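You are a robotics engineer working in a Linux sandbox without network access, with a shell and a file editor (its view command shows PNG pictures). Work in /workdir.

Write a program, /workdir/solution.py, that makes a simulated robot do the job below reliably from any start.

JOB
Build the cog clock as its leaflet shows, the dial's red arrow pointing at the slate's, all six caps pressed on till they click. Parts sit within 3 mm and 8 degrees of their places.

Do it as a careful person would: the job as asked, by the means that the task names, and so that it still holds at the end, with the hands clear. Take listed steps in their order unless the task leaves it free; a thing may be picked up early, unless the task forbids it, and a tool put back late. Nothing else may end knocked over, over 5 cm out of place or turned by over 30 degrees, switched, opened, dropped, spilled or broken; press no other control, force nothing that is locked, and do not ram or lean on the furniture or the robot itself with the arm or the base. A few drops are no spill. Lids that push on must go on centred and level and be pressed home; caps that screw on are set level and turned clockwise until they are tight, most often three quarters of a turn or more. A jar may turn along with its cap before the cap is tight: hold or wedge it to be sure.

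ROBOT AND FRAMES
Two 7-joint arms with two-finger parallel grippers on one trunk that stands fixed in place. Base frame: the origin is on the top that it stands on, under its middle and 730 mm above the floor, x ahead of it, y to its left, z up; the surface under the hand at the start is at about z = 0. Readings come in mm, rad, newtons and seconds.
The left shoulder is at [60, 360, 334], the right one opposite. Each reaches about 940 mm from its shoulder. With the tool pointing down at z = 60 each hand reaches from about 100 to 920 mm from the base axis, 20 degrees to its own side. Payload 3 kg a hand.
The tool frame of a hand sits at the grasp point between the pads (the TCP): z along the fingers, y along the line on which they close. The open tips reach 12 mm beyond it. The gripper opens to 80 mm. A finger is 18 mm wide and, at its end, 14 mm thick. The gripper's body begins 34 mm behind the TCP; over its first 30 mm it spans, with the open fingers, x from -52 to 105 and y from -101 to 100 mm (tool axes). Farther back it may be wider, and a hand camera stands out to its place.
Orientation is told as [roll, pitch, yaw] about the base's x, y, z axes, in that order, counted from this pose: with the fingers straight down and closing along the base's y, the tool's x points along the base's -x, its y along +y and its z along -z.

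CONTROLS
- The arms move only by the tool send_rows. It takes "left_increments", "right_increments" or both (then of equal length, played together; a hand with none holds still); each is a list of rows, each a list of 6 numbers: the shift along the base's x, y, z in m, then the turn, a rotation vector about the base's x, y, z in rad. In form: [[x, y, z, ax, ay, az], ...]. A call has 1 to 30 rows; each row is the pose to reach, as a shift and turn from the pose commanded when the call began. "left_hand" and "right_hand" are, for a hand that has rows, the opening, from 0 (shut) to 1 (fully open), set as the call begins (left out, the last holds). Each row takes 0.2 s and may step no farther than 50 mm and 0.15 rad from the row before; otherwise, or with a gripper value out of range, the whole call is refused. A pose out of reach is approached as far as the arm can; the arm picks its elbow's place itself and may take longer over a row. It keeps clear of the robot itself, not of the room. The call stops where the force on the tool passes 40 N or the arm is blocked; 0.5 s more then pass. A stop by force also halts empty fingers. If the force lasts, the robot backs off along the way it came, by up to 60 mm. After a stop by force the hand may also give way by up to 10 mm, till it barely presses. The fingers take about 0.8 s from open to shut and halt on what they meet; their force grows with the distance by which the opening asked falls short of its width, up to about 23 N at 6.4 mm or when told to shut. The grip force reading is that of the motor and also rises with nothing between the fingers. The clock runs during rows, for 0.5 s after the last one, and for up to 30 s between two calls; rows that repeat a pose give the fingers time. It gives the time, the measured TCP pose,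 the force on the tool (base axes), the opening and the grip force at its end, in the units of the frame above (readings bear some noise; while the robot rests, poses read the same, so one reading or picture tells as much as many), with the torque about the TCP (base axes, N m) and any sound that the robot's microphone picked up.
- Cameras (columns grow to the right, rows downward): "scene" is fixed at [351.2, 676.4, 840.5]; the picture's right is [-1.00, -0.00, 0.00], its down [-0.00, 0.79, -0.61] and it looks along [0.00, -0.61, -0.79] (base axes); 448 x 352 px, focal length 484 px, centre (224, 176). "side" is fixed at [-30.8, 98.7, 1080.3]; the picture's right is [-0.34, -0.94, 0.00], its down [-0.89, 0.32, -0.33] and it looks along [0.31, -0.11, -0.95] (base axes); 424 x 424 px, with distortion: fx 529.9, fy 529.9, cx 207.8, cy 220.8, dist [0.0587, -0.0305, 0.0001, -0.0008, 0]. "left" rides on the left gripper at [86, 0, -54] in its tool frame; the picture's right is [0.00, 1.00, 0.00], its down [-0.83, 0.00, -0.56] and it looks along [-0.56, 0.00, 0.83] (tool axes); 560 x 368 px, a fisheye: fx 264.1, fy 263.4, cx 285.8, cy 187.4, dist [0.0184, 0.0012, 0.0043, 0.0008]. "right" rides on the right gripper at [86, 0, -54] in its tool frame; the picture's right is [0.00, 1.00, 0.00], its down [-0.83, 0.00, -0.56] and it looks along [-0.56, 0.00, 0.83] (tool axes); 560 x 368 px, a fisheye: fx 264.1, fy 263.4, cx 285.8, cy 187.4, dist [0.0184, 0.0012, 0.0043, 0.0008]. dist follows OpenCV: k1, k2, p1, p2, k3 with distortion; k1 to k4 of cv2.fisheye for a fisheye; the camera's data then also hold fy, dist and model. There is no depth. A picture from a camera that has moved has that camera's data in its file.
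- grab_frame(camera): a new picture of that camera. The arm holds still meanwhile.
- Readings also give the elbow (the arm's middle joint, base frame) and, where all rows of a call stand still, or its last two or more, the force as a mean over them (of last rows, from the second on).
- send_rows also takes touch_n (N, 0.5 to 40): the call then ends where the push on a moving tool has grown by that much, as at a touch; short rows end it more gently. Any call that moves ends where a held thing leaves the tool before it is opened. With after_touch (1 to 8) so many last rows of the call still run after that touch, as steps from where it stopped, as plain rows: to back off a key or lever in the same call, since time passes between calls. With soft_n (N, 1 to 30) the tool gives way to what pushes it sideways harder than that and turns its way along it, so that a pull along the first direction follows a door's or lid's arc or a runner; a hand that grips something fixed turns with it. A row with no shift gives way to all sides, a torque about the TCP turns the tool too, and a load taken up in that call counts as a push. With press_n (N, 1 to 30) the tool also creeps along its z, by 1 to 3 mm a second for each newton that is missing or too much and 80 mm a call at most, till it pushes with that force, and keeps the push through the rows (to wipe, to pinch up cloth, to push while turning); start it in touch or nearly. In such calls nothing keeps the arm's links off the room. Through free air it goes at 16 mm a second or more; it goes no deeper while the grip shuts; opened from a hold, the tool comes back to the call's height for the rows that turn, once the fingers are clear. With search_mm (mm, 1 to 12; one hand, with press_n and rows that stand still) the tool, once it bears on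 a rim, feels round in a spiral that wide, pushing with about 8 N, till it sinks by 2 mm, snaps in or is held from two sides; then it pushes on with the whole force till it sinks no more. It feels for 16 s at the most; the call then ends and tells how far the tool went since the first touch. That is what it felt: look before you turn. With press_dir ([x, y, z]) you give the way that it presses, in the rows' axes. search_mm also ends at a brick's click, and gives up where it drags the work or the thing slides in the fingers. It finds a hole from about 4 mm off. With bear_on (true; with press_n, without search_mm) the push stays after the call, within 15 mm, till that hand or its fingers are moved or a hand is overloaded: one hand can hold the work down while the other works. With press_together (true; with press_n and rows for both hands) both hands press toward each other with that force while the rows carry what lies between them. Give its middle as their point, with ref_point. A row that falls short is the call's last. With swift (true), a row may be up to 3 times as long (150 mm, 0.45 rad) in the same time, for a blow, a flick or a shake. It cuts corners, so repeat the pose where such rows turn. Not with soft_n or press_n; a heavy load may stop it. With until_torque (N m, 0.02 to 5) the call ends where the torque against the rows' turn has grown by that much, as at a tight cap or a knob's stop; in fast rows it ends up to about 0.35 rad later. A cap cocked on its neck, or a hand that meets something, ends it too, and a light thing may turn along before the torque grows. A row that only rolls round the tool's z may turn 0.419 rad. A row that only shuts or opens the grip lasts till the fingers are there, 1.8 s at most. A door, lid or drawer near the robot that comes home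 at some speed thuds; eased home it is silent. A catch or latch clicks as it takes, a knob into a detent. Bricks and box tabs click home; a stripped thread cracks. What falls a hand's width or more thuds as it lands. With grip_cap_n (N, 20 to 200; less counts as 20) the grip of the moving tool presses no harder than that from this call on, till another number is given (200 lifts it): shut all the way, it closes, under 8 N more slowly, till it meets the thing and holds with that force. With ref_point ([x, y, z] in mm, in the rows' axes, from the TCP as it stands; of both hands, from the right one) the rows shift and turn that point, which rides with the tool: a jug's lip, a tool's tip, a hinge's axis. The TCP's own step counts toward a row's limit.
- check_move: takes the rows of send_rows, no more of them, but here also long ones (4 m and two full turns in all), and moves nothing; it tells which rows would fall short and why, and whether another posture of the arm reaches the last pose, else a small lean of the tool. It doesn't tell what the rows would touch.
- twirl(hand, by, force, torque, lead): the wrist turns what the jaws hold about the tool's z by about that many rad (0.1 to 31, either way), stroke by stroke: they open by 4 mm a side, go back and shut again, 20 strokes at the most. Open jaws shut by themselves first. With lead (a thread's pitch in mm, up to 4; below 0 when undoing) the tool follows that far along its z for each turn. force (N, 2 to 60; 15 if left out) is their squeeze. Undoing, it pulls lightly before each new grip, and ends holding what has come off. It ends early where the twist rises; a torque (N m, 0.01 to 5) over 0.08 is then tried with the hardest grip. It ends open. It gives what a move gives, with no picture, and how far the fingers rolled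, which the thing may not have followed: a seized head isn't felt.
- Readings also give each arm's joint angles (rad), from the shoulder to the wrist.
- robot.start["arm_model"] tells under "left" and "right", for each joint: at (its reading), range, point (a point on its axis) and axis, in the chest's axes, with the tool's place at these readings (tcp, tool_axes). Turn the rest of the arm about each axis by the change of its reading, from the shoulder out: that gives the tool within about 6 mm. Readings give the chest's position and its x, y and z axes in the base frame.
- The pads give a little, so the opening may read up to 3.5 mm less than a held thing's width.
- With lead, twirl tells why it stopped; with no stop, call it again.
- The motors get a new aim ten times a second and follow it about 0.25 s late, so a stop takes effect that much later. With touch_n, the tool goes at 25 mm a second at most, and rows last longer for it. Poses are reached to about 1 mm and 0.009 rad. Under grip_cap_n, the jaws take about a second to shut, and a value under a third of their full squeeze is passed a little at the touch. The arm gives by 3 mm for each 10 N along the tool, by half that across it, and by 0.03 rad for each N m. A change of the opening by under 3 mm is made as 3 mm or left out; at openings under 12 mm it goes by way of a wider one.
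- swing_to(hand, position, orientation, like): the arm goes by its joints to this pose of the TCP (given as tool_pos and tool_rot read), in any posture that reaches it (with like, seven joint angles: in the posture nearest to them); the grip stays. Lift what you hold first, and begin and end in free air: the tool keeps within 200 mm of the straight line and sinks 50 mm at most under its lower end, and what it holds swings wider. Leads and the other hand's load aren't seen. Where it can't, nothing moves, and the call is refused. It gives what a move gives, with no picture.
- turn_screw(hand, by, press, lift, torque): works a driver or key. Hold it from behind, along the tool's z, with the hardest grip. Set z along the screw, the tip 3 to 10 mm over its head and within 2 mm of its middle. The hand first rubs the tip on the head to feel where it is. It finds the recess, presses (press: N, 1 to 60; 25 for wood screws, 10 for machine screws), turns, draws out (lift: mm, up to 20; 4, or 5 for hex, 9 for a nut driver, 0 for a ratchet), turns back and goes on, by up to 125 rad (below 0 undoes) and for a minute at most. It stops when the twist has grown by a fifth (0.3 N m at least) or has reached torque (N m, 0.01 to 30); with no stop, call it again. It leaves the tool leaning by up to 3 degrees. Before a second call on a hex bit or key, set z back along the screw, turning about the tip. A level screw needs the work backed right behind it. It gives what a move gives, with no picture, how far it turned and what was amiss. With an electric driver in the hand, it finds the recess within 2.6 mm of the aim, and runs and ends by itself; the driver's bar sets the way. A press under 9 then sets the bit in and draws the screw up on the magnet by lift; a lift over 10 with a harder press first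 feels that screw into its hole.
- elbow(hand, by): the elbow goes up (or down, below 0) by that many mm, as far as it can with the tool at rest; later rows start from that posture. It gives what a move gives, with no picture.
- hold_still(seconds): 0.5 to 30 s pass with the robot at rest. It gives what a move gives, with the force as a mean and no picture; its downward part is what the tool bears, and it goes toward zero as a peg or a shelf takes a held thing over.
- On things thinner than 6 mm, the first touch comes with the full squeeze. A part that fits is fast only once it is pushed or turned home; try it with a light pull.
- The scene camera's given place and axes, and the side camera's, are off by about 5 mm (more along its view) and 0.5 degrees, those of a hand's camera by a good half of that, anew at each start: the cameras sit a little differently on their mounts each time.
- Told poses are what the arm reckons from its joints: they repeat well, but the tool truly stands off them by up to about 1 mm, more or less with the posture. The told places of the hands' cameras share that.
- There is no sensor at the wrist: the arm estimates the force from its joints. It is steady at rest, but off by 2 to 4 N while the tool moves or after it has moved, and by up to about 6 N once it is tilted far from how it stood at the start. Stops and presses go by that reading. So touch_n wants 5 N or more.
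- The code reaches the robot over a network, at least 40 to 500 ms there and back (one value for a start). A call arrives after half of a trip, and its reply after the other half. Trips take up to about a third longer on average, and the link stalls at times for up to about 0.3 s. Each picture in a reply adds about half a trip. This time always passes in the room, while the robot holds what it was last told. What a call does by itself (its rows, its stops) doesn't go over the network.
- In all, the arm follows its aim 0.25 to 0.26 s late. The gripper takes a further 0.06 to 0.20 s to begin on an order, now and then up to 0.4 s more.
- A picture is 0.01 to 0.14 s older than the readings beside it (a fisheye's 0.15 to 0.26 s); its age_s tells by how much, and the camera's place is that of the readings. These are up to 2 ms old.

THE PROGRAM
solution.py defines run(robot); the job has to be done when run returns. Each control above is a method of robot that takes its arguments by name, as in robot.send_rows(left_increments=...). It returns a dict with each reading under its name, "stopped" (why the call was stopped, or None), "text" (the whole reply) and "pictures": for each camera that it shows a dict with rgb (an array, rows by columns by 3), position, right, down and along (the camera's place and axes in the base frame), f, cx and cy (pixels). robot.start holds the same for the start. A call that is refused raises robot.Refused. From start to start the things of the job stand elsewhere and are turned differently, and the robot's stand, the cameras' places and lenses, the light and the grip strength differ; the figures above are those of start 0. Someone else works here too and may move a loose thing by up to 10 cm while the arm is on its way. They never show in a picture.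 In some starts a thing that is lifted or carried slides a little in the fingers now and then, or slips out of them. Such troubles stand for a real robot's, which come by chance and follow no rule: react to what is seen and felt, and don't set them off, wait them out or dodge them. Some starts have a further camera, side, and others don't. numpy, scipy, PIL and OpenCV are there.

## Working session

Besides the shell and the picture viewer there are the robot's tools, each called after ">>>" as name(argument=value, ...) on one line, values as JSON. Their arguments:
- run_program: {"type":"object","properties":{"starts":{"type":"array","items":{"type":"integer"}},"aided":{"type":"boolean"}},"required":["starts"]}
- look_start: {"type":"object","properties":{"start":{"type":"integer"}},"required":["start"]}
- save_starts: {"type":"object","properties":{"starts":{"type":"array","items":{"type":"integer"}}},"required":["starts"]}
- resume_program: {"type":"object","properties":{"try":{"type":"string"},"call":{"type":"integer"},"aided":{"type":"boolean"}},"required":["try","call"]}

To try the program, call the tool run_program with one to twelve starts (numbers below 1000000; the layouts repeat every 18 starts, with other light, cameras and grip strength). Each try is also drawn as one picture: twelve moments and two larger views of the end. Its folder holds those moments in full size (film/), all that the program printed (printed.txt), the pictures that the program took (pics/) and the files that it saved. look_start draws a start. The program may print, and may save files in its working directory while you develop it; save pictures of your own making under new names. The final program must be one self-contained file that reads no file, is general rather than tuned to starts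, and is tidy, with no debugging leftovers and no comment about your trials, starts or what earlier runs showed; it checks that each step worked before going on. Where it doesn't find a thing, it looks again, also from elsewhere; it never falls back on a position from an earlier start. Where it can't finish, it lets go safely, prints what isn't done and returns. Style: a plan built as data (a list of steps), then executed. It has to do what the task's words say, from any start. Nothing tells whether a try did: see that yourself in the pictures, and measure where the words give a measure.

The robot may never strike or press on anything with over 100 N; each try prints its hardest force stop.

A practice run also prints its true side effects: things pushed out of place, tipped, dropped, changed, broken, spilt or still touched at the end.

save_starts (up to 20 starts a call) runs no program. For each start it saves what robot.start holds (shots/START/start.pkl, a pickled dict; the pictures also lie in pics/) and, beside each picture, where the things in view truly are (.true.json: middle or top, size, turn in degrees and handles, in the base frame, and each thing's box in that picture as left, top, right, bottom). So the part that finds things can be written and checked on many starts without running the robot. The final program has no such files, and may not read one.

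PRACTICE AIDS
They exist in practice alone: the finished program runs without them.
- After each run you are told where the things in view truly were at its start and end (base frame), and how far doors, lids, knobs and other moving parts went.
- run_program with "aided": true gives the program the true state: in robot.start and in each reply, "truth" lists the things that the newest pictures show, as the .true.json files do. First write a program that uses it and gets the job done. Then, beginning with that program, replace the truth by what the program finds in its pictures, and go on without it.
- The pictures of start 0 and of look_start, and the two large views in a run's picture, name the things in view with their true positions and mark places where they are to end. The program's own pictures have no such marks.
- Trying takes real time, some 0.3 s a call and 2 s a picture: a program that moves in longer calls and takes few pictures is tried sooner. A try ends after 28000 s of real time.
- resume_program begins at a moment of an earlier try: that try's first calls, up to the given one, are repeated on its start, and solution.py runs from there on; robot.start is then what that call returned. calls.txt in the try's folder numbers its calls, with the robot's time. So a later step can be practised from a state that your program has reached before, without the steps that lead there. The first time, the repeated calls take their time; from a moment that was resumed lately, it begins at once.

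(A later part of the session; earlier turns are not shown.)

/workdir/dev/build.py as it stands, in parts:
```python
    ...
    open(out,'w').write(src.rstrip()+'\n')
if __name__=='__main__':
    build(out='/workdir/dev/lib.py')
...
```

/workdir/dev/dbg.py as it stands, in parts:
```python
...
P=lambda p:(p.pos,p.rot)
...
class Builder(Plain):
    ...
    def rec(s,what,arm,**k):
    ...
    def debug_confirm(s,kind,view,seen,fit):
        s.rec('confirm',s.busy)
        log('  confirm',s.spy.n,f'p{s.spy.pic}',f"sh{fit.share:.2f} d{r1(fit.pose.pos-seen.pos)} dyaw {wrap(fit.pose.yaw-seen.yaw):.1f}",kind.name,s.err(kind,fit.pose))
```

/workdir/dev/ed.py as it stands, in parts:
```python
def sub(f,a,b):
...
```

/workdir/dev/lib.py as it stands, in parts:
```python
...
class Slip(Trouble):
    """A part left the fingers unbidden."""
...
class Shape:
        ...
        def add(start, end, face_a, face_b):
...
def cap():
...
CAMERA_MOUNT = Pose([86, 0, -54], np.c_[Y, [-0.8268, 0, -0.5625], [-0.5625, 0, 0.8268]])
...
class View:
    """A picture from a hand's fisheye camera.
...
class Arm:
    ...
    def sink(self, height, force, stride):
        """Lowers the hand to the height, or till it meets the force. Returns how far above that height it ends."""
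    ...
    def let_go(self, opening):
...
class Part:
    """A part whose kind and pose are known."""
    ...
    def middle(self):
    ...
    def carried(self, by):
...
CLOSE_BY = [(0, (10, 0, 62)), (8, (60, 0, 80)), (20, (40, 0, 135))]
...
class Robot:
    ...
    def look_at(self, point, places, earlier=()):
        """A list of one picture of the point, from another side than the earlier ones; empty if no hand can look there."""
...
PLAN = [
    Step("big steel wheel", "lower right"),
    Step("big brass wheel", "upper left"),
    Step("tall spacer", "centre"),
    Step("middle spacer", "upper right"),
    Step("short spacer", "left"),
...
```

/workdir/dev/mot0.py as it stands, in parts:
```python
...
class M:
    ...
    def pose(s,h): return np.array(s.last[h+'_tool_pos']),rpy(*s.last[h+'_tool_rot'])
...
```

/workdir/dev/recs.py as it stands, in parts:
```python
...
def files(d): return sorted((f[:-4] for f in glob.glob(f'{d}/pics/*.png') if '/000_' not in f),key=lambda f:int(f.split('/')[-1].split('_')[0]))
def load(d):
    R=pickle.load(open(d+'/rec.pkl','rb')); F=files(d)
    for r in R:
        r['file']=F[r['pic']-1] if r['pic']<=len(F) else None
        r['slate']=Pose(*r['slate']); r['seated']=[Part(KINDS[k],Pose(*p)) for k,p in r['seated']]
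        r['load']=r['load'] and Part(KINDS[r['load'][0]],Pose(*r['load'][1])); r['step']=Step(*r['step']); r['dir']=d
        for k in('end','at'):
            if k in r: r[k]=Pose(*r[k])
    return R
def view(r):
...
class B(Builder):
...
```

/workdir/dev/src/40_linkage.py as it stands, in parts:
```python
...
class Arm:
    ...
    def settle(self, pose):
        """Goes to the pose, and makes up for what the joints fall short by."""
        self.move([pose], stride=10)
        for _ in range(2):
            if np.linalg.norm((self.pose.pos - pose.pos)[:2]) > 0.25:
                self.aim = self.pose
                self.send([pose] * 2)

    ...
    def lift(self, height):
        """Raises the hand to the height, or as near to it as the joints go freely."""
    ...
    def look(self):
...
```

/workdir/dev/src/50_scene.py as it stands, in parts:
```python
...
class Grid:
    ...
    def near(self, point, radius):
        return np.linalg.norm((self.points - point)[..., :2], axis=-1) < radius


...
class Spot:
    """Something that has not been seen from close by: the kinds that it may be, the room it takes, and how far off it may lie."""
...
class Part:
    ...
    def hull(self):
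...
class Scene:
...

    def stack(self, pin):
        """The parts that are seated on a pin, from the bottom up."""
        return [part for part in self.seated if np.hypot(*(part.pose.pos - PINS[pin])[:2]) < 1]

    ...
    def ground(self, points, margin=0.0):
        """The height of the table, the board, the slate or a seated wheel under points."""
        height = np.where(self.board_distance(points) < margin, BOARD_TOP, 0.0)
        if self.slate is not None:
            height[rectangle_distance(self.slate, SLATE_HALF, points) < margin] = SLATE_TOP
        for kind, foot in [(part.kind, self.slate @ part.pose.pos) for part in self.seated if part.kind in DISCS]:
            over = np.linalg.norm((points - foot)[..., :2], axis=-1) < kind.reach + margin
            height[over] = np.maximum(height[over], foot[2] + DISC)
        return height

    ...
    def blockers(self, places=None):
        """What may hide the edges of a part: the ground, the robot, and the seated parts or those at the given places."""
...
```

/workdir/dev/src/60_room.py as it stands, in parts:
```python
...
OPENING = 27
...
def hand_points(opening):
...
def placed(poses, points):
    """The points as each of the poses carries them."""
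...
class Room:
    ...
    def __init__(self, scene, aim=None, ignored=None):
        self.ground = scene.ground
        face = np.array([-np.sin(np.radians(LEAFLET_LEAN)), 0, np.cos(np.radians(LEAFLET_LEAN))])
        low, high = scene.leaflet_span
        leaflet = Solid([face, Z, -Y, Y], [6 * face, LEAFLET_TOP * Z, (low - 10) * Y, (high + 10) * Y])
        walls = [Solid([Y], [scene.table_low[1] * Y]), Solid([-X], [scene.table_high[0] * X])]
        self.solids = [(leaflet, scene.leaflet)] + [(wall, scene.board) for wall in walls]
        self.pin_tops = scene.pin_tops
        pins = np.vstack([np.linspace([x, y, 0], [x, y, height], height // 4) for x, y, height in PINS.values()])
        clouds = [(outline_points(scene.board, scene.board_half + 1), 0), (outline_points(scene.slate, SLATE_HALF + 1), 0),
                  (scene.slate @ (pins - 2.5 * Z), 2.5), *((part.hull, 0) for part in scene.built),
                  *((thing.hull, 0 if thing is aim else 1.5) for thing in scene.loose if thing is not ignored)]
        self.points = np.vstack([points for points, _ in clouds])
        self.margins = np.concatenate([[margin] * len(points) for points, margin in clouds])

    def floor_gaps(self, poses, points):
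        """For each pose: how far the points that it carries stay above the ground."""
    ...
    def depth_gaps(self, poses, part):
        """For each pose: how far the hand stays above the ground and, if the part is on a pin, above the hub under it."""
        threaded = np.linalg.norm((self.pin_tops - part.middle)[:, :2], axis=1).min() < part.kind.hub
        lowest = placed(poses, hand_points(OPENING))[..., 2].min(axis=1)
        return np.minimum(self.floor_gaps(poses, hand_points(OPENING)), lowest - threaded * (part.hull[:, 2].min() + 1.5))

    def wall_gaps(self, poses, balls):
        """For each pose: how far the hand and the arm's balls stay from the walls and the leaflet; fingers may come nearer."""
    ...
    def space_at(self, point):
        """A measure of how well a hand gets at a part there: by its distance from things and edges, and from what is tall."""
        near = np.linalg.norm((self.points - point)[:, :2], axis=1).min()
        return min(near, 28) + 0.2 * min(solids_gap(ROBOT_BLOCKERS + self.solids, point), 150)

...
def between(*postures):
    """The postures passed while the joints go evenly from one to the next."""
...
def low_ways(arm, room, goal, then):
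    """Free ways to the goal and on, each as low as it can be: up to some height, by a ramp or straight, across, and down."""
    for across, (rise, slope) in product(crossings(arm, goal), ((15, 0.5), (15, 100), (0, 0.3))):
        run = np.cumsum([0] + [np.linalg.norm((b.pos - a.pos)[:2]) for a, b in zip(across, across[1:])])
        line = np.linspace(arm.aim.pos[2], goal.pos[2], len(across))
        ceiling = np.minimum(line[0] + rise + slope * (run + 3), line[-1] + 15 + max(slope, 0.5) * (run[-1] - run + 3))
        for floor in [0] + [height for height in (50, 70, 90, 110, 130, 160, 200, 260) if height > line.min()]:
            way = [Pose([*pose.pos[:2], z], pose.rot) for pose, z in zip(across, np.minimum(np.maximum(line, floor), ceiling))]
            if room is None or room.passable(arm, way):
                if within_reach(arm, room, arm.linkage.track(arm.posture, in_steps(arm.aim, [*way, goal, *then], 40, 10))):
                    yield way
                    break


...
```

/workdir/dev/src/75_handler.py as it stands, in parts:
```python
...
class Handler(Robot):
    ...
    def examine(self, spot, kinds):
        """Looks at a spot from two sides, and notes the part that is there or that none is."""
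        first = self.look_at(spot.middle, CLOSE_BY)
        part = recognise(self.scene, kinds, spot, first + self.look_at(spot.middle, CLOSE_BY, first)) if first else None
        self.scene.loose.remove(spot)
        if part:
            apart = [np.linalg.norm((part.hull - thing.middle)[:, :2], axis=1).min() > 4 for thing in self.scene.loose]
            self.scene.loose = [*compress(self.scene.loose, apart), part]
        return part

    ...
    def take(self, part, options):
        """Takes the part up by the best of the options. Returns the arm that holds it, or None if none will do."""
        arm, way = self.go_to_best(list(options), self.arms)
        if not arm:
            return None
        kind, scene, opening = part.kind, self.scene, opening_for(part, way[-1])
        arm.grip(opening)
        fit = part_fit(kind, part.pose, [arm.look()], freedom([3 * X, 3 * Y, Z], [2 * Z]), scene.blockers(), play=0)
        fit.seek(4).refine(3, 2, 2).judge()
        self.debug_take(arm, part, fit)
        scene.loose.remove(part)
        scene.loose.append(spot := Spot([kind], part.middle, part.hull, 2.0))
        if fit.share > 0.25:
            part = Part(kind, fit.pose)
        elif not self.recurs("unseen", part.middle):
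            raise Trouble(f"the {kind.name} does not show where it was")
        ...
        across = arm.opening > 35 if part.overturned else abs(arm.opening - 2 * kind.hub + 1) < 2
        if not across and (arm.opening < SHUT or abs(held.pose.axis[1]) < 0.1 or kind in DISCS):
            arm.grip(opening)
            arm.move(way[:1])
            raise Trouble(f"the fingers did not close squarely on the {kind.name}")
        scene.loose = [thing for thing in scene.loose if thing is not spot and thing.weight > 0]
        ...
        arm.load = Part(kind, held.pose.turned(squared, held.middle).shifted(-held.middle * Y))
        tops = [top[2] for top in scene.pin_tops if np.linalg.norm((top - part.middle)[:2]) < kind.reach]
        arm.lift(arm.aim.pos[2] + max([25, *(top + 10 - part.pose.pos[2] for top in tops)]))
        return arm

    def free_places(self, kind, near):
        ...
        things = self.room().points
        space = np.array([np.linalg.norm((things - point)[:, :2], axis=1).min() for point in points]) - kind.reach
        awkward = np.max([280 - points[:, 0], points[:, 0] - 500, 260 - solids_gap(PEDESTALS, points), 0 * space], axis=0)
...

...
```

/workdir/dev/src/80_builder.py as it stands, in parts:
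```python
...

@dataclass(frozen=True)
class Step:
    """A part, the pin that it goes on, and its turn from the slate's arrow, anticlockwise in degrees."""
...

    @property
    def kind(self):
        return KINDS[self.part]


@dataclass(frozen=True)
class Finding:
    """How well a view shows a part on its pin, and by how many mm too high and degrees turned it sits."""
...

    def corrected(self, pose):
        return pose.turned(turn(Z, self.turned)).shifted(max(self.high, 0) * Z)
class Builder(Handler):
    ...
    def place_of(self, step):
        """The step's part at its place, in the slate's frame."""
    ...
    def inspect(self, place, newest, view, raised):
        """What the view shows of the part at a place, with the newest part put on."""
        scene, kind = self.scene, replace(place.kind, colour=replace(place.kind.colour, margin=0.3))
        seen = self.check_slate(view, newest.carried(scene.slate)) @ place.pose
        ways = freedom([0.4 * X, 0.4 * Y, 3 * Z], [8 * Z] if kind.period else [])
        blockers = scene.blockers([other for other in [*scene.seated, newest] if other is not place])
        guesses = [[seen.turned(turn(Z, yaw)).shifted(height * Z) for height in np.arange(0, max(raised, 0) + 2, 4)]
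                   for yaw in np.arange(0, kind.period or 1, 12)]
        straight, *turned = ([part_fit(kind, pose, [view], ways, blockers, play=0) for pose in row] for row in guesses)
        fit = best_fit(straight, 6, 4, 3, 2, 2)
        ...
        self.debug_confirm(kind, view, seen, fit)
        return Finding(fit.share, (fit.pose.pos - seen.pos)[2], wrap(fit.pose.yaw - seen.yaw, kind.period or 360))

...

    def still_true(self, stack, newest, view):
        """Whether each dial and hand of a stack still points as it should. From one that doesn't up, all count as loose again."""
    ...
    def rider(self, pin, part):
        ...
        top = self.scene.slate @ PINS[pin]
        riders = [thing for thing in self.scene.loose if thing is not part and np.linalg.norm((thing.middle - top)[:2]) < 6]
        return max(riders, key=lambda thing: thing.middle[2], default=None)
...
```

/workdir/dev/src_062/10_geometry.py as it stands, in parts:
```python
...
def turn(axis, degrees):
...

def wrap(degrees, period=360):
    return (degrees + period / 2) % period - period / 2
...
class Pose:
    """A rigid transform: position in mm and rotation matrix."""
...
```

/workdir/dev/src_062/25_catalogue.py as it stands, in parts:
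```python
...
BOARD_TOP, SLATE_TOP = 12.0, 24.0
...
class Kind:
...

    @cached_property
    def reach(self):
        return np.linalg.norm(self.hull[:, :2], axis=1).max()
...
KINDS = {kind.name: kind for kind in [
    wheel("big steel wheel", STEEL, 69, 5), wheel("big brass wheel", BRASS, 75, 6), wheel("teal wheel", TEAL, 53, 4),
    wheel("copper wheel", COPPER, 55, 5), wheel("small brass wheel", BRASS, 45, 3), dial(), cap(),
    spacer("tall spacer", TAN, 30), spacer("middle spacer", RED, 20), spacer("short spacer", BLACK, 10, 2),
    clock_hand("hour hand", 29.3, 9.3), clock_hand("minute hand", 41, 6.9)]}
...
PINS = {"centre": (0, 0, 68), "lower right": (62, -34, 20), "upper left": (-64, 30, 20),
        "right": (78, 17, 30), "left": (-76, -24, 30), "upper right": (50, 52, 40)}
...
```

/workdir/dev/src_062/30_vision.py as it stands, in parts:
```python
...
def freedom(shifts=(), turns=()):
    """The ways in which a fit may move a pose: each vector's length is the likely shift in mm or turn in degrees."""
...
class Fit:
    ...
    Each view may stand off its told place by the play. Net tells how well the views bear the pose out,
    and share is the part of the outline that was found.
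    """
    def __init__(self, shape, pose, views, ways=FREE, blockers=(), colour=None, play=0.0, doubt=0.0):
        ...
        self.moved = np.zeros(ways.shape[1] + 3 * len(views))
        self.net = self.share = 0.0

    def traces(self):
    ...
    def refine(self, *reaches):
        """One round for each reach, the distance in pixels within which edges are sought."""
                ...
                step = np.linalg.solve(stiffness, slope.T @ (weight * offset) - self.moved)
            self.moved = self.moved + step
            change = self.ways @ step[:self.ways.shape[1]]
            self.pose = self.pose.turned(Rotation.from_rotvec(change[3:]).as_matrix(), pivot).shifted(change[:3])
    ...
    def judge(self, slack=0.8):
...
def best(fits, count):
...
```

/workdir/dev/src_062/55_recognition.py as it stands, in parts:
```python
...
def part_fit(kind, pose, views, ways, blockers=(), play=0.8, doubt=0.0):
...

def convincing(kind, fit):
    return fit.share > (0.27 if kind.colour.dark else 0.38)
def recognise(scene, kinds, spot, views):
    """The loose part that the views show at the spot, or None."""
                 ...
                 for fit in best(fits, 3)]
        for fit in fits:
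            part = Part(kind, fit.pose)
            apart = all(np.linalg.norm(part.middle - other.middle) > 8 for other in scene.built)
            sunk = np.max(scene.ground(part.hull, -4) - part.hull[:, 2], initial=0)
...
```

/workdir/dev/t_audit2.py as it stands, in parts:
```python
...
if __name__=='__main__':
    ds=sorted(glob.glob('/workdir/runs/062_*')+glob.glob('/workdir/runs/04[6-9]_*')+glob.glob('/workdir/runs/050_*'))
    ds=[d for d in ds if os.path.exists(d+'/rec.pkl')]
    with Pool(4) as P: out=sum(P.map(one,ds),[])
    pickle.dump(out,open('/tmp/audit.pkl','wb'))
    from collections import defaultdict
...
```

View /workdir/view/a.png

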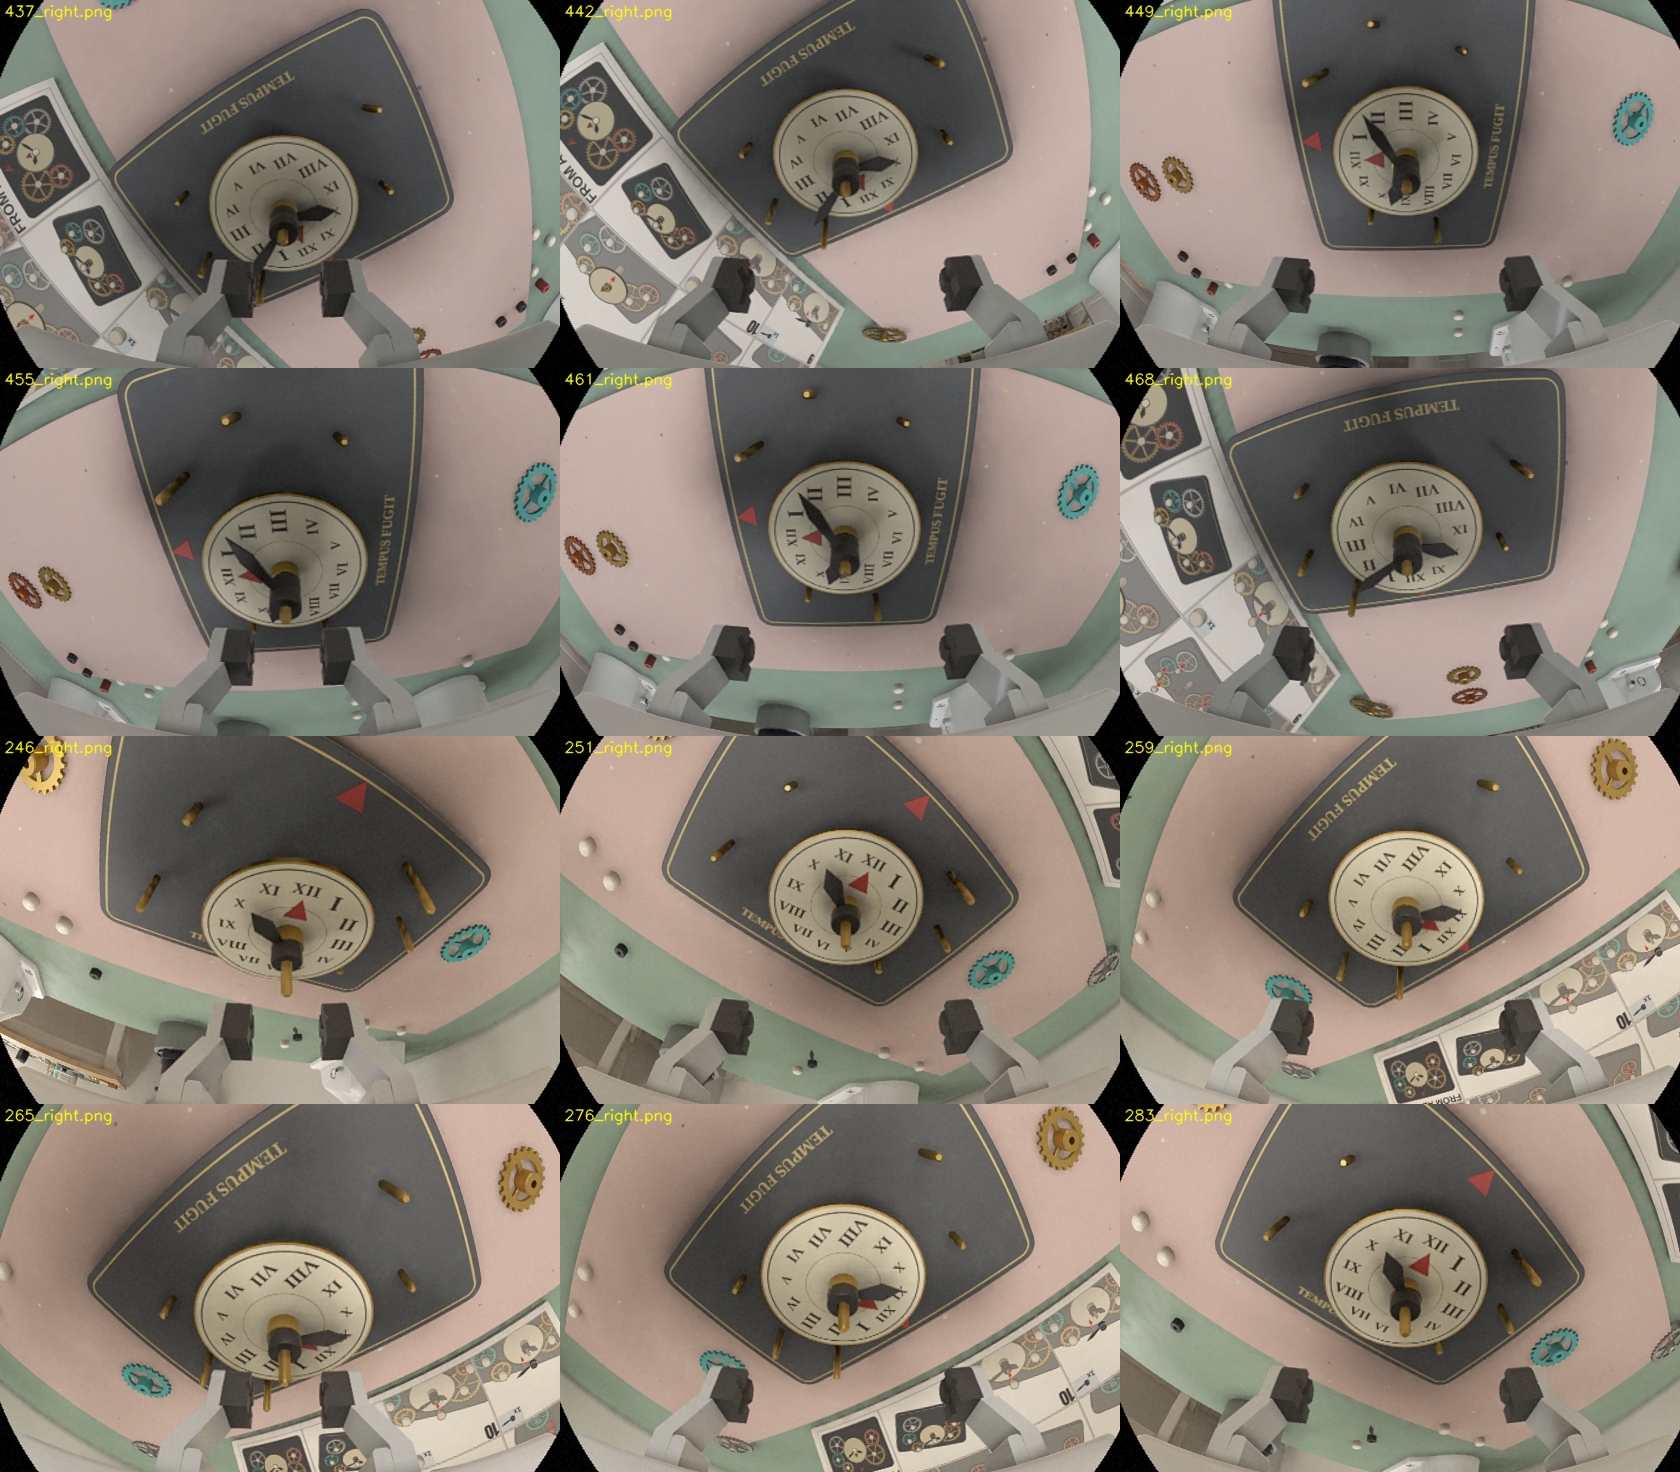

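```bash
cd /workdir; cat > dev/e1.py <<'E'
from ed import *
sub('25_catalogue.py','''    @cached_property
    def reach(self):''','''    @property
    def tinged(self):
        """The kind as it may look on a pin, where the parts around cast their colours on it."""
        return replace(self, colour=replace(self.colour, margin=0.3))

    @cached_property
    def reach(self):''')
between('50_scene.py','''    @property
    def pin_tops(self):''','    def stack(self, pin):','''    def pins_near(self, point, radius):
        """The tops of the pins that stand within the radius of a point, as seen from above."""
        return [top for top in self.slate @ list(PINS.values()) if level_distance(top, point) < radius]

    def ledge(self, top):
        """Where a part would come to rest on the pin that has this top."""
        parts = [*self.built, *(thing for thing in self.loose if isinstance(thing, Part))]
        heights = [part.hull[:, 2].max() for part in parts if level_distance(part.middle, top) < 4]
        return [*top[:2], max(heights, default=SLATE_TOP)]

''')
sub('50_scene.py','if np.hypot(*(part.pose.pos - PINS[pin])[:2]) < 1]','if level_distance(part.pose.pos, PINS[pin]) < 1]')
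sub('10_geometry.py','''def wrap(degrees''','''def level_distance(a, b):
    """How far points lie apart as seen from above."""
    return np.linalg.norm(np.subtract(a, b)[..., :2], axis=-1)


def wrap(degrees''')
sub('60_room.py','''        self.pin_tops = scene.pin_tops
''','')
sub('60_room.py','        self.ground = scene.ground\n','        self.ground, self.pins_near = scene.ground, scene.pins_near\n')
sub('60_room.py','''        threaded = np.linalg.norm((self.pin_tops - part.middle)[:, :2], axis=1).min() < part.kind.hub
        lowest = placed(poses, hand_points(OPENING))[..., 2].min(axis=1)
        return np.minimum(self.floor_gaps(poses, hand_points(OPENING)), lowest - threaded * (part.hull[:, 2].min() + 1.5))
''','''        lowest = placed(poses, hand_points(OPENING))[..., 2].min(axis=1)
        under = part.hull[:, 2].min() + 1.5 if self.pins_near(part.middle, part.kind.hub) else 0
        return np.minimum(self.floor_gaps(poses, hand_points(OPENING)), lowest - under)
''')
sub('75_handler.py','''        tops = [top[2] for top in scene.pin_tops if np.linalg.norm((top - part.middle)[:2]) < kind.reach]
        arm.lift(arm.aim.pos[2] + max([25, *(top + 10 - part.pose.pos[2] for top in tops)]))''',
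'''        rises = [top[2] + 10 - part.pose.pos[2] for top in scene.pins_near(part.middle, kind.reach)]
        arm.lift(arm.aim.pos[2] + max([25, *rises]))''')
sub('75_handler.py','''        fit = part_fit(kind, part.pose, [arm.look()], freedom(''','''        looks = kind.tinged if scene.pins_near(part.middle, kind.hub) else kind
        fit = part_fit(looks, part.pose, [arm.look()], freedom(''')
# the other plan-view distances
sub('75_handler.py','np.linalg.norm((part.hull - thing.middle)[:, :2], axis=1).min() > 4','level_distance(part.hull, thing.middle).min() > 4')
sub('75_handler.py','np.linalg.norm((things - point)[:, :2], axis=1).min()','level_distance(things, point).min()')
sub('60_room.py','np.linalg.norm((self.points - point)[:, :2], axis=1).min()','level_distance(self.points, point).min()')
sub('60_room.py','np.linalg.norm((b.pos - a.pos)[:2])','level_distance(a.pos, b.pos)')
sub('40_linkage.py','np.linalg.norm((self.pose.pos - pose.pos)[:2])','level_distance(self.pose.pos, pose.pos)')
sub('50_scene.py','np.linalg.norm((self.points - point)[..., :2], axis=-1) < radius','level_distance(self.points, point) < radius')
sub('50_scene.py','np.linalg.norm((points - foot)[..., :2], axis=-1) <','level_distance(points, foot) <')
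sub('80_builder.py','np.linalg.norm((thing.middle - top)[:2]) < 6','level_distance(thing.middle, top) < 6')
sub('55_recognition.py','''def convincing(kind, fit):''','''def pin_fit(kind, pose, views, blockers, play=0.8):
    """A fit of a part that can only slide along its pin and turn about it."""
    return part_fit(kind.tinged, pose, views, freedom([0.4 * X, 0.4 * Y, 3 * Z], [8 * Z]), blockers, play)


def threaded_fits(scene, kind, spot, views):
    """The best fits of a part that has come to rest on a pin near the spot."""
    poses = [Pose(scene.ledge(top), turn(Z, yaw)) for top in scene.pins_near(spot.middle, spot.spread)
             for yaw in np.arange(0, kind.period or 1, 6)]
    fits = best((pin_fit(kind, pose, views, scene.blockers()).judge(2.5) for pose in poses), 4)
    return [fit.refine(6, 4, 3, 2, 2).judge() for fit in fits]


def convincing(kind, fit):''')
sub('55_recognition.py','''        for fit in fits:
            part =''','''        for fit in fits + threaded_fits(scene, kind, spot, views):
            part =''')
sub('30_vision.py','''        self.net = self.share = 0.0
''','''        self.net, self.share, self.firmness = 0.0, 0.0, np.zeros(ways.shape[1])
''')
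sub('30_vision.py','''            self.moved = self.moved + step
''','''            self.moved, self.firmness = self.moved + step, np.diag(stiffness)[:self.ways.shape[1]]
''')
sub('30_vision.py','''    and share is the part of the outline that was found.''','''    share is the part of the outline that was found, and firmness tells how well they fix each of the ways.''')
sub('80_builder.py','''        scene, kind = self.scene, replace(place.kind, colour=replace(place.kind.colour, margin=0.3))
''','''        scene, kind = self.scene, place.kind
''')
sub('80_builder.py','''        ways = freedom([0.4 * X, 0.4 * Y, 3 * Z], [8 * Z] if kind.period else [])
''','')
sub('80_builder.py','part_fit(kind, pose, [view], ways, blockers, play=0) for pose in row','pin_fit(kind, pose, [view], blockers, play=0) for pose in row')
sub('55_recognition.py','[8 * Z]), blockers, play)','[8 * Z] if kind.period else []), blockers, play)')
E
cd dev && python e1.py && rm e1.py && cd .. && python dev/build.py
cat > dev/t_audit.py <<'E'
from recs import *
from multiprocessing import Pool
class C(B):
    def debug_confirm(s,k,v,seen,fit): s.fit=fit
def one(d):
    out=[];thr=[]; done=set()
    try: R=load(d)
    except Exception as e: return out,thr
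    for i,r in enumerate(R):
        if r['what']!='confirm' or not r['file'] or r['pic'] in done: continue
        done.add(r['pic'])
        b=C(r); b.scene.board,b.scene.board_half=Pose(*r['board'][0]),r['board'][1]
        step=r['step']; place=b.place_of(step); v=view(r)
        for p in [*b.scene.stack(step.pin),place]:
            if p is not place and p.kind.period!=360: continue
            try: f=b.inspect(p,place,v,0)
            except Trouble: continue
            out.append((d.split('/')[-1],r['pic'],p is place,p.kind.name,f.share,f.high,f.turned,b.fit.firmness[-1]))
        mid=b.scene.slate@place.middle; spot=Spot([],mid,None,2.,10)
        thr.append((d.split('/')[-1],r['pic'],step.part,True,max(f.share for f in threaded_fits(b.scene,step.kind,spot,[v]))))
        nxt=[s for s in PLAN[[(q.part,q.pin) for q in PLAN].index((step.part,step.pin))+1:] if s.pin==step.pin][:1]
        b.scene.seated=b.scene.seated+[place]
        for s in nxt: thr.append((d.split('/')[-1],r['pic'],s.part,False,max(f.share for f in threaded_fits(b.scene,s.kind,spot,[v]))))
    return out,thr
if __name__=='__main__':
    ds=sorted(glob.glob('/workdir/runs/06[23]_*')+glob.glob('/workdir/runs/04[9]_*')+glob.glob('/workdir/runs/050_*'))
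    ds=[d for d in ds if os.path.exists(d+'/rec.pkl')]
    with Pool(2) as P: res=P.map(one,ds,1)
    out=sum((a for a,b in res),[]); thr=sum((b for a,b in res),[])
    pickle.dump((out,thr),open('/tmp/audit.pkl','wb'))
    from collections import defaultdict
    G=defaultdict(list)
    for o in out: G[o[2],o[3]].append(o)
    for k,v in sorted(G.items()):
        if not KINDS[k[1]].period: continue
        a=np.array([o[4:] for o in v]); print(k,len(v),'firm',np.round(np.percentile(a[:,3],[0,10,25,50,100]),0))
        if KINDS[k[1]].period==360:
            print('     ',[(o[0][:3]+o[0][9:],o[1],round(o[6]),round(o[7])) for o in v if abs(o[6])>4 or o[7]<12])
    G=defaultdict(list)
    for o in thr: G[o[2],o[3]].append(o[4])
    for k,v in sorted(G.items()): print(k,len(v),np.round(np.percentile(v,[0,10,50,90,100]),2))
E
cd dev; time python t_audit.py
```

```text
(False, 'dial') 80 firm [ 7. 10. 33. 48. 90.]
      [('0621009', 122, -2, 10), ('0621030', 109, 12, 9), ('0621030', 117, 0, 8), ('0621050', 122, -9, 29), ('0621050', 125, -9, 81), ('0621050', 130, -7, 37), ('0621071', 129, 1, 8), ('0621150', 115, 0, 10), ('0621150', 127, 1, 9), ('0632', 26, 11, 90), ('0632', 33, 11, 67), ('0632', 38, 11, 73), ('0633', 27, 11, 37), ('0633', 28, 12, 90), ('0634', 35, 1, 8), ('0635', 34, 0, 9), ('0635', 49, 0, 7)]
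(False, 'hour hand') 52 firm [ 42.  61.  73.  87. 145.]
      [('0631', 33, 12, 112), ('0631', 34, 10, 63), ('0634', 34, 10, 87), ('0634', 35, 12, 72), ('0635', 33, 11, 143), ('0635', 34, 10, 82), ('0636', 52, 12, 109), ('0636', 53, 12, 80)]
(False, 'minute hand') 24 firm [ 49.  67.  83. 109. 430.]
      []
(True, 'big brass wheel') 14 firm [ 554.  676.  746.  837. 1039.]
(True, 'big steel wheel') 19 firm [372. 394. 417. 461. 681.]
(True, 'copper wheel') 14 firm [117. 147. 151. 164. 196.]
(True, 'dial') 23 firm [ 17.  36.  41.  45. 101.]
      []
(True, 'hour hand') 28 firm [ 26.  59.  77.  94. 167.]
      [('0621050', 118, 10, 126), ('0621050', 119, 9, 60)]
(True, 'minute hand') 28 firm [ 65.  81. 105. 164. 446.]
      []
(True, 'small brass wheel') 14 firm [17. 21. 27. 31. 44.]
(True, 'teal wheel') 14 firm [ 88.  95. 116. 125. 152.]
('big brass wheel', True) 14 [0.53 0.61 0.63 0.71 0.73]
('big steel wheel', True) 19 [0.54 0.54 0.59 0.64 0.69]
('cap', False) 103 [0.07 0.1  0.18 0.46 0.56]
('cap', True) 120 [0.53 0.63 0.77 0.87 0.91]
('copper wheel', False) 25 [0.03 0.04 0.06 0.08 0.09]
('copper wheel', True) 14 [0.52 0.53 0.56 0.6  0.61]
('dial', False) 23 [0.06 0.07 0.1  0.14 0.15]
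('dial', True) 23 [0.65 0.68 0.72 0.79 0.85]
('hour hand', False) 23 [0.1  0.12 0.14 0.17 0.18]
('hour hand', True) 28 [0.4  0.5  0.59 0.66 0.69]
('middle spacer', True) 14 [0.67 0.7  0.74 0.76 0.77]
('minute hand', False) 28 [0.14 0.18 0.23 0.29 0.32]
('minute hand', True) 28 [0.37 0.43 0.57 0.67 0.76]
('short spacer', True) 45 [0.07 0.3  0.41 0.55 0.6 ]
('small brass wheel', False) 14 [0.05 0.05 0.08 0.14 0.16]
('small brass wheel', True) 14 [0.53 0.55 0.61 0.65 0.68]
('tall spacer', True) 23 [0.67 0.69 0.73 0.76 0.76]
('teal wheel', False) 20 [0.04 0.04 0.06 0.08 0.1 ]
('teal wheel', True) 14 [0.63 0.64 0.72 0.76 0.81]
real	1m33.150s
user	3m1.201s
sys	0m0.646s
```

```bash
cd /workdir; cat > dev/t_thr.py <<'E'
from recs import *
from multiprocessing import Pool
def one(d):
    thr=[]; done=set()
    try: R=load(d)
    except Exception as e: return thr
    for i,r in enumerate(R):
        if r['what']!='confirm' or not r['file'] or r['pic'] in done: continue
        done.add(r['pic'])
        b=B(r); b.scene.board,b.scene.board_half=Pose(*r['board'][0]),r['board'][1]
        step=r['step']; place=b.place_of(step); v=view(r)
        mid=b.scene.slate@place.middle; spot=Spot([],mid,None,2.,10)
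        def fits(kind):
            z=b.scene.ledge(b.scene.slate@PINS[step.pin])[2]
            return [(f.share,f.pose.pos[2]-z,f.net) for f in threaded_fits(b.scene,kind,spot,[v])]
        thr.append((d.split('/')[-1],r['pic'],step.part,True,fits(step.kind)))
        nxt=[s for s in PLAN[[(q.part,q.pin) for q in PLAN].index((step.part,step.pin))+1:] if s.pin==step.pin][:1]
        b.scene.seated=b.scene.seated+[place]
        for s in nxt: thr.append((d.split('/')[-1],r['pic'],s.part,False,fits(s.kind),step.part))
    return thr
if __name__=='__main__':
    ds=sorted(glob.glob('/workdir/runs/06[23]_*'))
    with Pool(2) as P: thr=sum(P.map(one,ds,1),[])
    pickle.dump(thr,open('/tmp/thr.pkl','wb'))
    from collections import defaultdict
    G=defaultdict(list)
    for o in thr: G[o[2],o[3]].append(o)
    for k,v in sorted(G.items()):
        a=np.array([max(o[4]) for o in v]); print(k,len(v),'share',np.round(np.percentile(a[:,0],[0,10,50,90,100]),2),'dz',np.round(np.percentile(a[:,1],[0,10,50,90,100]),1))
        if not k[1]: print('    ',[(o[5][:9],np.round(max(o[4])[:2],2).tolist()) for o in v if max(o[4])[0]>0.27])
E
cd dev; time python t_thr.py
```

```text
('big brass wheel', True) 12 share [0.53 0.61 0.62 0.71 0.73] dz [-0.8 -0.7 -0.3 -0.   0.3]
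('big steel wheel', True) 12 share [0.54 0.57 0.62 0.65 0.69] dz [-0.8 -0.4 -0.1  0.3  0.7]
('cap', False) 83 share [0.07 0.09 0.15 0.42 0.56] dz [-3.1 -1.1 -0.1  2.   2.7]
     [('big steel', [0.51, 0.29]), ('big steel', [0.41, -0.04]), ('big steel', [0.41, -0.18]), ('minute ha', [0.34, -2.26]), ('big steel', [0.46, -0.35]), ('big steel', [0.48, 0.01]), ('big steel', [0.35, 0.02]), ('minute ha', [0.34, 1.71]), ('big steel', [0.49, 0.05]), ('minute ha', [0.33, 2.36]), ('big steel', [0.44, -0.84]), ('minute ha', [0.28, 2.01]), ('big steel', [0.4, -0.21]), ('big steel', [0.4, -0.47]), ('minute ha', [0.29, 1.97]), ('big steel', [0.52, 0.32]), ('big steel', [0.56, 0.76]), ('minute ha', [0.28, 1.91]), ('minute ha', [0.36, 1.14]), ('minute ha', [0.31, 2.3]), ('minute ha', [0.3, 1.31]), ('minute ha', [0.39, 0.99]), ('minute ha', [0.28, 0.56]), ('minute ha', [0.47, 2.03]), ('minute ha', [0.31, 2.69]), ('minute ha', [0.32, 2.01]), ('minute ha', [0.42, 1.52])]
('cap', True) 96 share [0.53 0.63 0.77 0.87 0.91] dz [-0.3  1.6  2.3  3.1  4.1]
('copper wheel', False) 18 share [0.03 0.04 0.07 0.08 0.09] dz [-2.2 -1.3  0.   1.2  2.1]
     []
('copper wheel', True) 12 share [0.52 0.54 0.56 0.59 0.61] dz [-0.9 -0.7 -0.4 -0.2  0.2]
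('dial', False) 18 share [0.06 0.07 0.1  0.14 0.15] dz [-2.5 -1.7  0.4  2.4  2.7]
     []
('dial', True) 18 share [0.65 0.67 0.71 0.8  0.85] dz [-0.3 -0.1  0.1  0.6  1. ]
('hour hand', False) 18 share [0.1  0.12 0.14 0.17 0.18] dz [-1.7 -0.8 -0.3  0.9  1.6]
     []
('hour hand', True) 23 share [0.4  0.49 0.59 0.67 0.69] dz [-1.7 -1.1 -0.6 -0.2  0.4]
('middle spacer', True) 12 share [0.67 0.7  0.74 0.76 0.77] dz [0.1 0.4 0.6 1.2 1.3]
('minute hand', False) 23 share [0.14 0.17 0.23 0.29 0.32] dz [-2.6 -0.8  0.8  1.9  2. ]
     [('hour hand', [0.31, 0.78]), ('hour hand', [0.3, 0.92]), ('hour hand', [0.32, 1.35])]
('minute hand', True) 23 share [0.37 0.43 0.56 0.67 0.76] dz [-2.1 -1.4 -0.8 -0.3  0.5]
('short spacer', True) 36 share [0.07 0.31 0.41 0.56 0.6 ] dz [-2.3 -0.4  0.3  1.2  2.5]
('small brass wheel', False) 12 share [0.04 0.05 0.08 0.14 0.17] dz [-1.  -0.5  1.6  2.8  3.1]
     []
('small brass wheel', True) 12 share [0.53 0.55 0.61 0.65 0.68] dz [-0.6 -0.5  0.1  0.6  0.8]
('tall spacer', True) 18 share [0.67 0.69 0.73 0.76 0.76] dz [-0.2  0.1  0.8  1.3  1.5]
('teal wheel', False) 18 share [0.04 0.04 0.06 0.08 0.09] dz [-2.4 -1.  -0.2  0.4  1.4]
     []
('teal wheel', True) 12 share [0.63 0.64 0.72 0.74 0.81] dz [-0.1  0.1  0.4  0.6  0.6]
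real	0m29.999s
user	0m57.386s
sys	0m0.422s
```

```bash
cd /workdir; cat > dev/e1.py <<'E'
from ed import *
sub('55_recognition.py','''    return [fit.refine(6, 4, 3, 2, 2).judge() for fit in fits]
''','''    return [fit for fit in fits if fit.refine(6, 4, 3, 2, 2).judge().share > (0.58 if kind.family == "cap" else 0.35)]
''')
sub('55_recognition.py','''    """The best fits of a part that has come to rest on a pin near the spot."""''','''    """The good fits of a part that has come to rest on a pin near the spot. A bare hub looks much like a cap."""''')
between('80_builder.py','''@dataclass(frozen=True)
class Finding:''','    def corrected(self, pose):','''@dataclass(frozen=True, order=True)
class Finding:
    """Whether a view shows a part on its pin clearly, how much of it, and by how many mm too high and degrees turned it sits."""
    clear: bool
    share: float
    high: float
    turned: float

    @property
    def amiss(self):
        return self.high > 2 or abs(self.turned) > 5

''')
between('80_builder.py','        return Finding(fit.share,','    def still_true','''        turn_shows = not kind.period or fit.firmness[-1] > 15
        turned = turn_shows * wrap(fit.pose.yaw - seen.yaw, kind.period or 360)
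        return Finding(turn_shows and fit.share > 0.35, fit.share, (fit.pose.pos - seen.pos)[2], turned)

    def appraise(self, place, newest, view, raised=0.0):
        """Inspects the part at a place, in case of doubt also from another side."""
        finding = self.inspect(place, newest, view, raised)
        if finding.amiss or not finding.clear:
            for other in self.look_at(self.scene.slate @ place.middle, CLOSE_BY, [view]):
                finding = max(finding, self.inspect(place, newest, other, raised))
        return finding

''')
sub('/workdir/dev/dbg.py','''dyaw {wrap(fit.pose.yaw-seen.yaw):.1f}",kind.name,''','''dyaw {wrap(fit.pose.yaw-seen.yaw):.1f} f{fit.firmness[-1]:.0f}",kind.name,''')
E
cd dev && python e1.py && rm e1.py && cd .. && python dev/build.py; awk 'length>130' dev/src/*.py
cat > dev/t_thr2.py <<'E'
from recs import *
for d,lim in(('063_start1',40),('063_start3',35),('063_start6',60),('062_start1130',999)):
    d='/workdir/runs/'+d; R=load(d); F=files(d)
    for r in R:
        if r['what']!='examine' or r['pic']>lim: continue
        b=B(r); sc=b.scene; sc.board,sc.board_half=Pose(*r['board'][0]),r['board'][1]
        if not sc.pins_near(r['middle'],r['spread']): continue
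        vs=[]
        for f in F[r['pic']-2:r['pic']]:
            side=f.split('_')[-1]; p=data.pic(f); v=View(p,80,Pose(r['cams'][side][0],CAMERA_MOUNT.rot)); v.tint-=r['cams'][side][1]; vs.append(v)
        kinds=[KINDS[k] for k in r['kinds']]
        below={'minute hand':['dial','hour hand'],'hour hand':['dial']}.get(kinds[0].name,[])
        for s in PLAN:
            if s.part in below and s.kind not in [p.kind for p in sc.seated]:
                z=sc.ledge(sc.slate@PINS['centre']); sc.loose.append(Part(s.kind,Pose(z,sc.slate.rot@turn(Z,s.yaw))))
        p=recognise(sc,kinds,Spot(kinds,r['middle'],None,2.,r['spread']),vs)
        print(d[-9:],r['pic'],r['kinds'],r['middle'].round(),r['spread'],'->',p and (p.kind.name,p.middle.round(1),round(p.pose.tilt),round(wrap(p.pose.yaw-sc.slate.yaw))))
E
cd dev; python t_thr2.py
```

```text
63_start1 38 ['hour hand'] [363.  -2.  62.] 40 -> ('hour hand', array([362.9,  -2.7,  70.1]), 0, 67)
63_start3 31 ['hour hand'] [366.  -1.  70.] 10 -> ('hour hand', array([ 3.673e+02, -3.000e-01,  7.090e+01]), 0, 59)
63_start3 34 ['dial'] [368.  -0.  60.] 10 -> ('dial', array([367.3,  -0.5,  60.6]), 0, 11)
63_start6 56 ['minute hand'] [ 410. -116.   80.] 10 -> ('minute hand', array([ 409.7, -116.1,   78.2]), 0, -59)
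63_start6 59 ['hour hand'] [ 411. -117.   70.] 10 -> ('hour hand', array([ 410.6, -116.7,   70.7]), 0, 69)
start1130 100 ['cap'] [394.   8.  33.] 40 -> ('cap', array([393.5,   9.6,  42.4]), 0, 91)
start1130 191 ['cap'] [ 403. -135.   43.] 42 -> None
start1130 193 ['cap'] [ 319. -134.   33.] 42 -> None
start1130 199 ['cap'] [405.  21.  33.] 42 -> None
start1130 201 ['cap'] [321.  22.  43.] 42 -> None
```

```bash
cd /workdir; cat > dev/e1.py <<'E'
from ed import *
sub('55_recognition.py','other.middle) > 8 for other in scene.built','other.middle) > 6 for other in scene.built')
E
cd dev && python e1.py && rm e1.py && cd ..
cat > dev/x_drop.py <<'E'
PLAN[:] = [PLAN[0], PLAN[2], PLAN[5], PLAN[6], PLAN[9], PLAN[12], *PLAN[14:]]
Sound = Builder
class Builder(Sound):
    dropped = set()
    def debug_entry(s, arm, end, brink, ok):
        super().debug_entry(arm, end, brink, ok)
        if ok and s.step not in s.dropped:
            s.dropped.add(s.step)
            arm.sink(max(brink - 10, end.pos[2] + 1), 10, 3)
            part = arm.load.carried(arm.pose)
            arm.let_go(OPENING); arm.lift(brink + 15)
            raise Slip(part)
E
python dev/build.py dev/dbg.py dev/x_turned.py
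```

```text
(no output)
```

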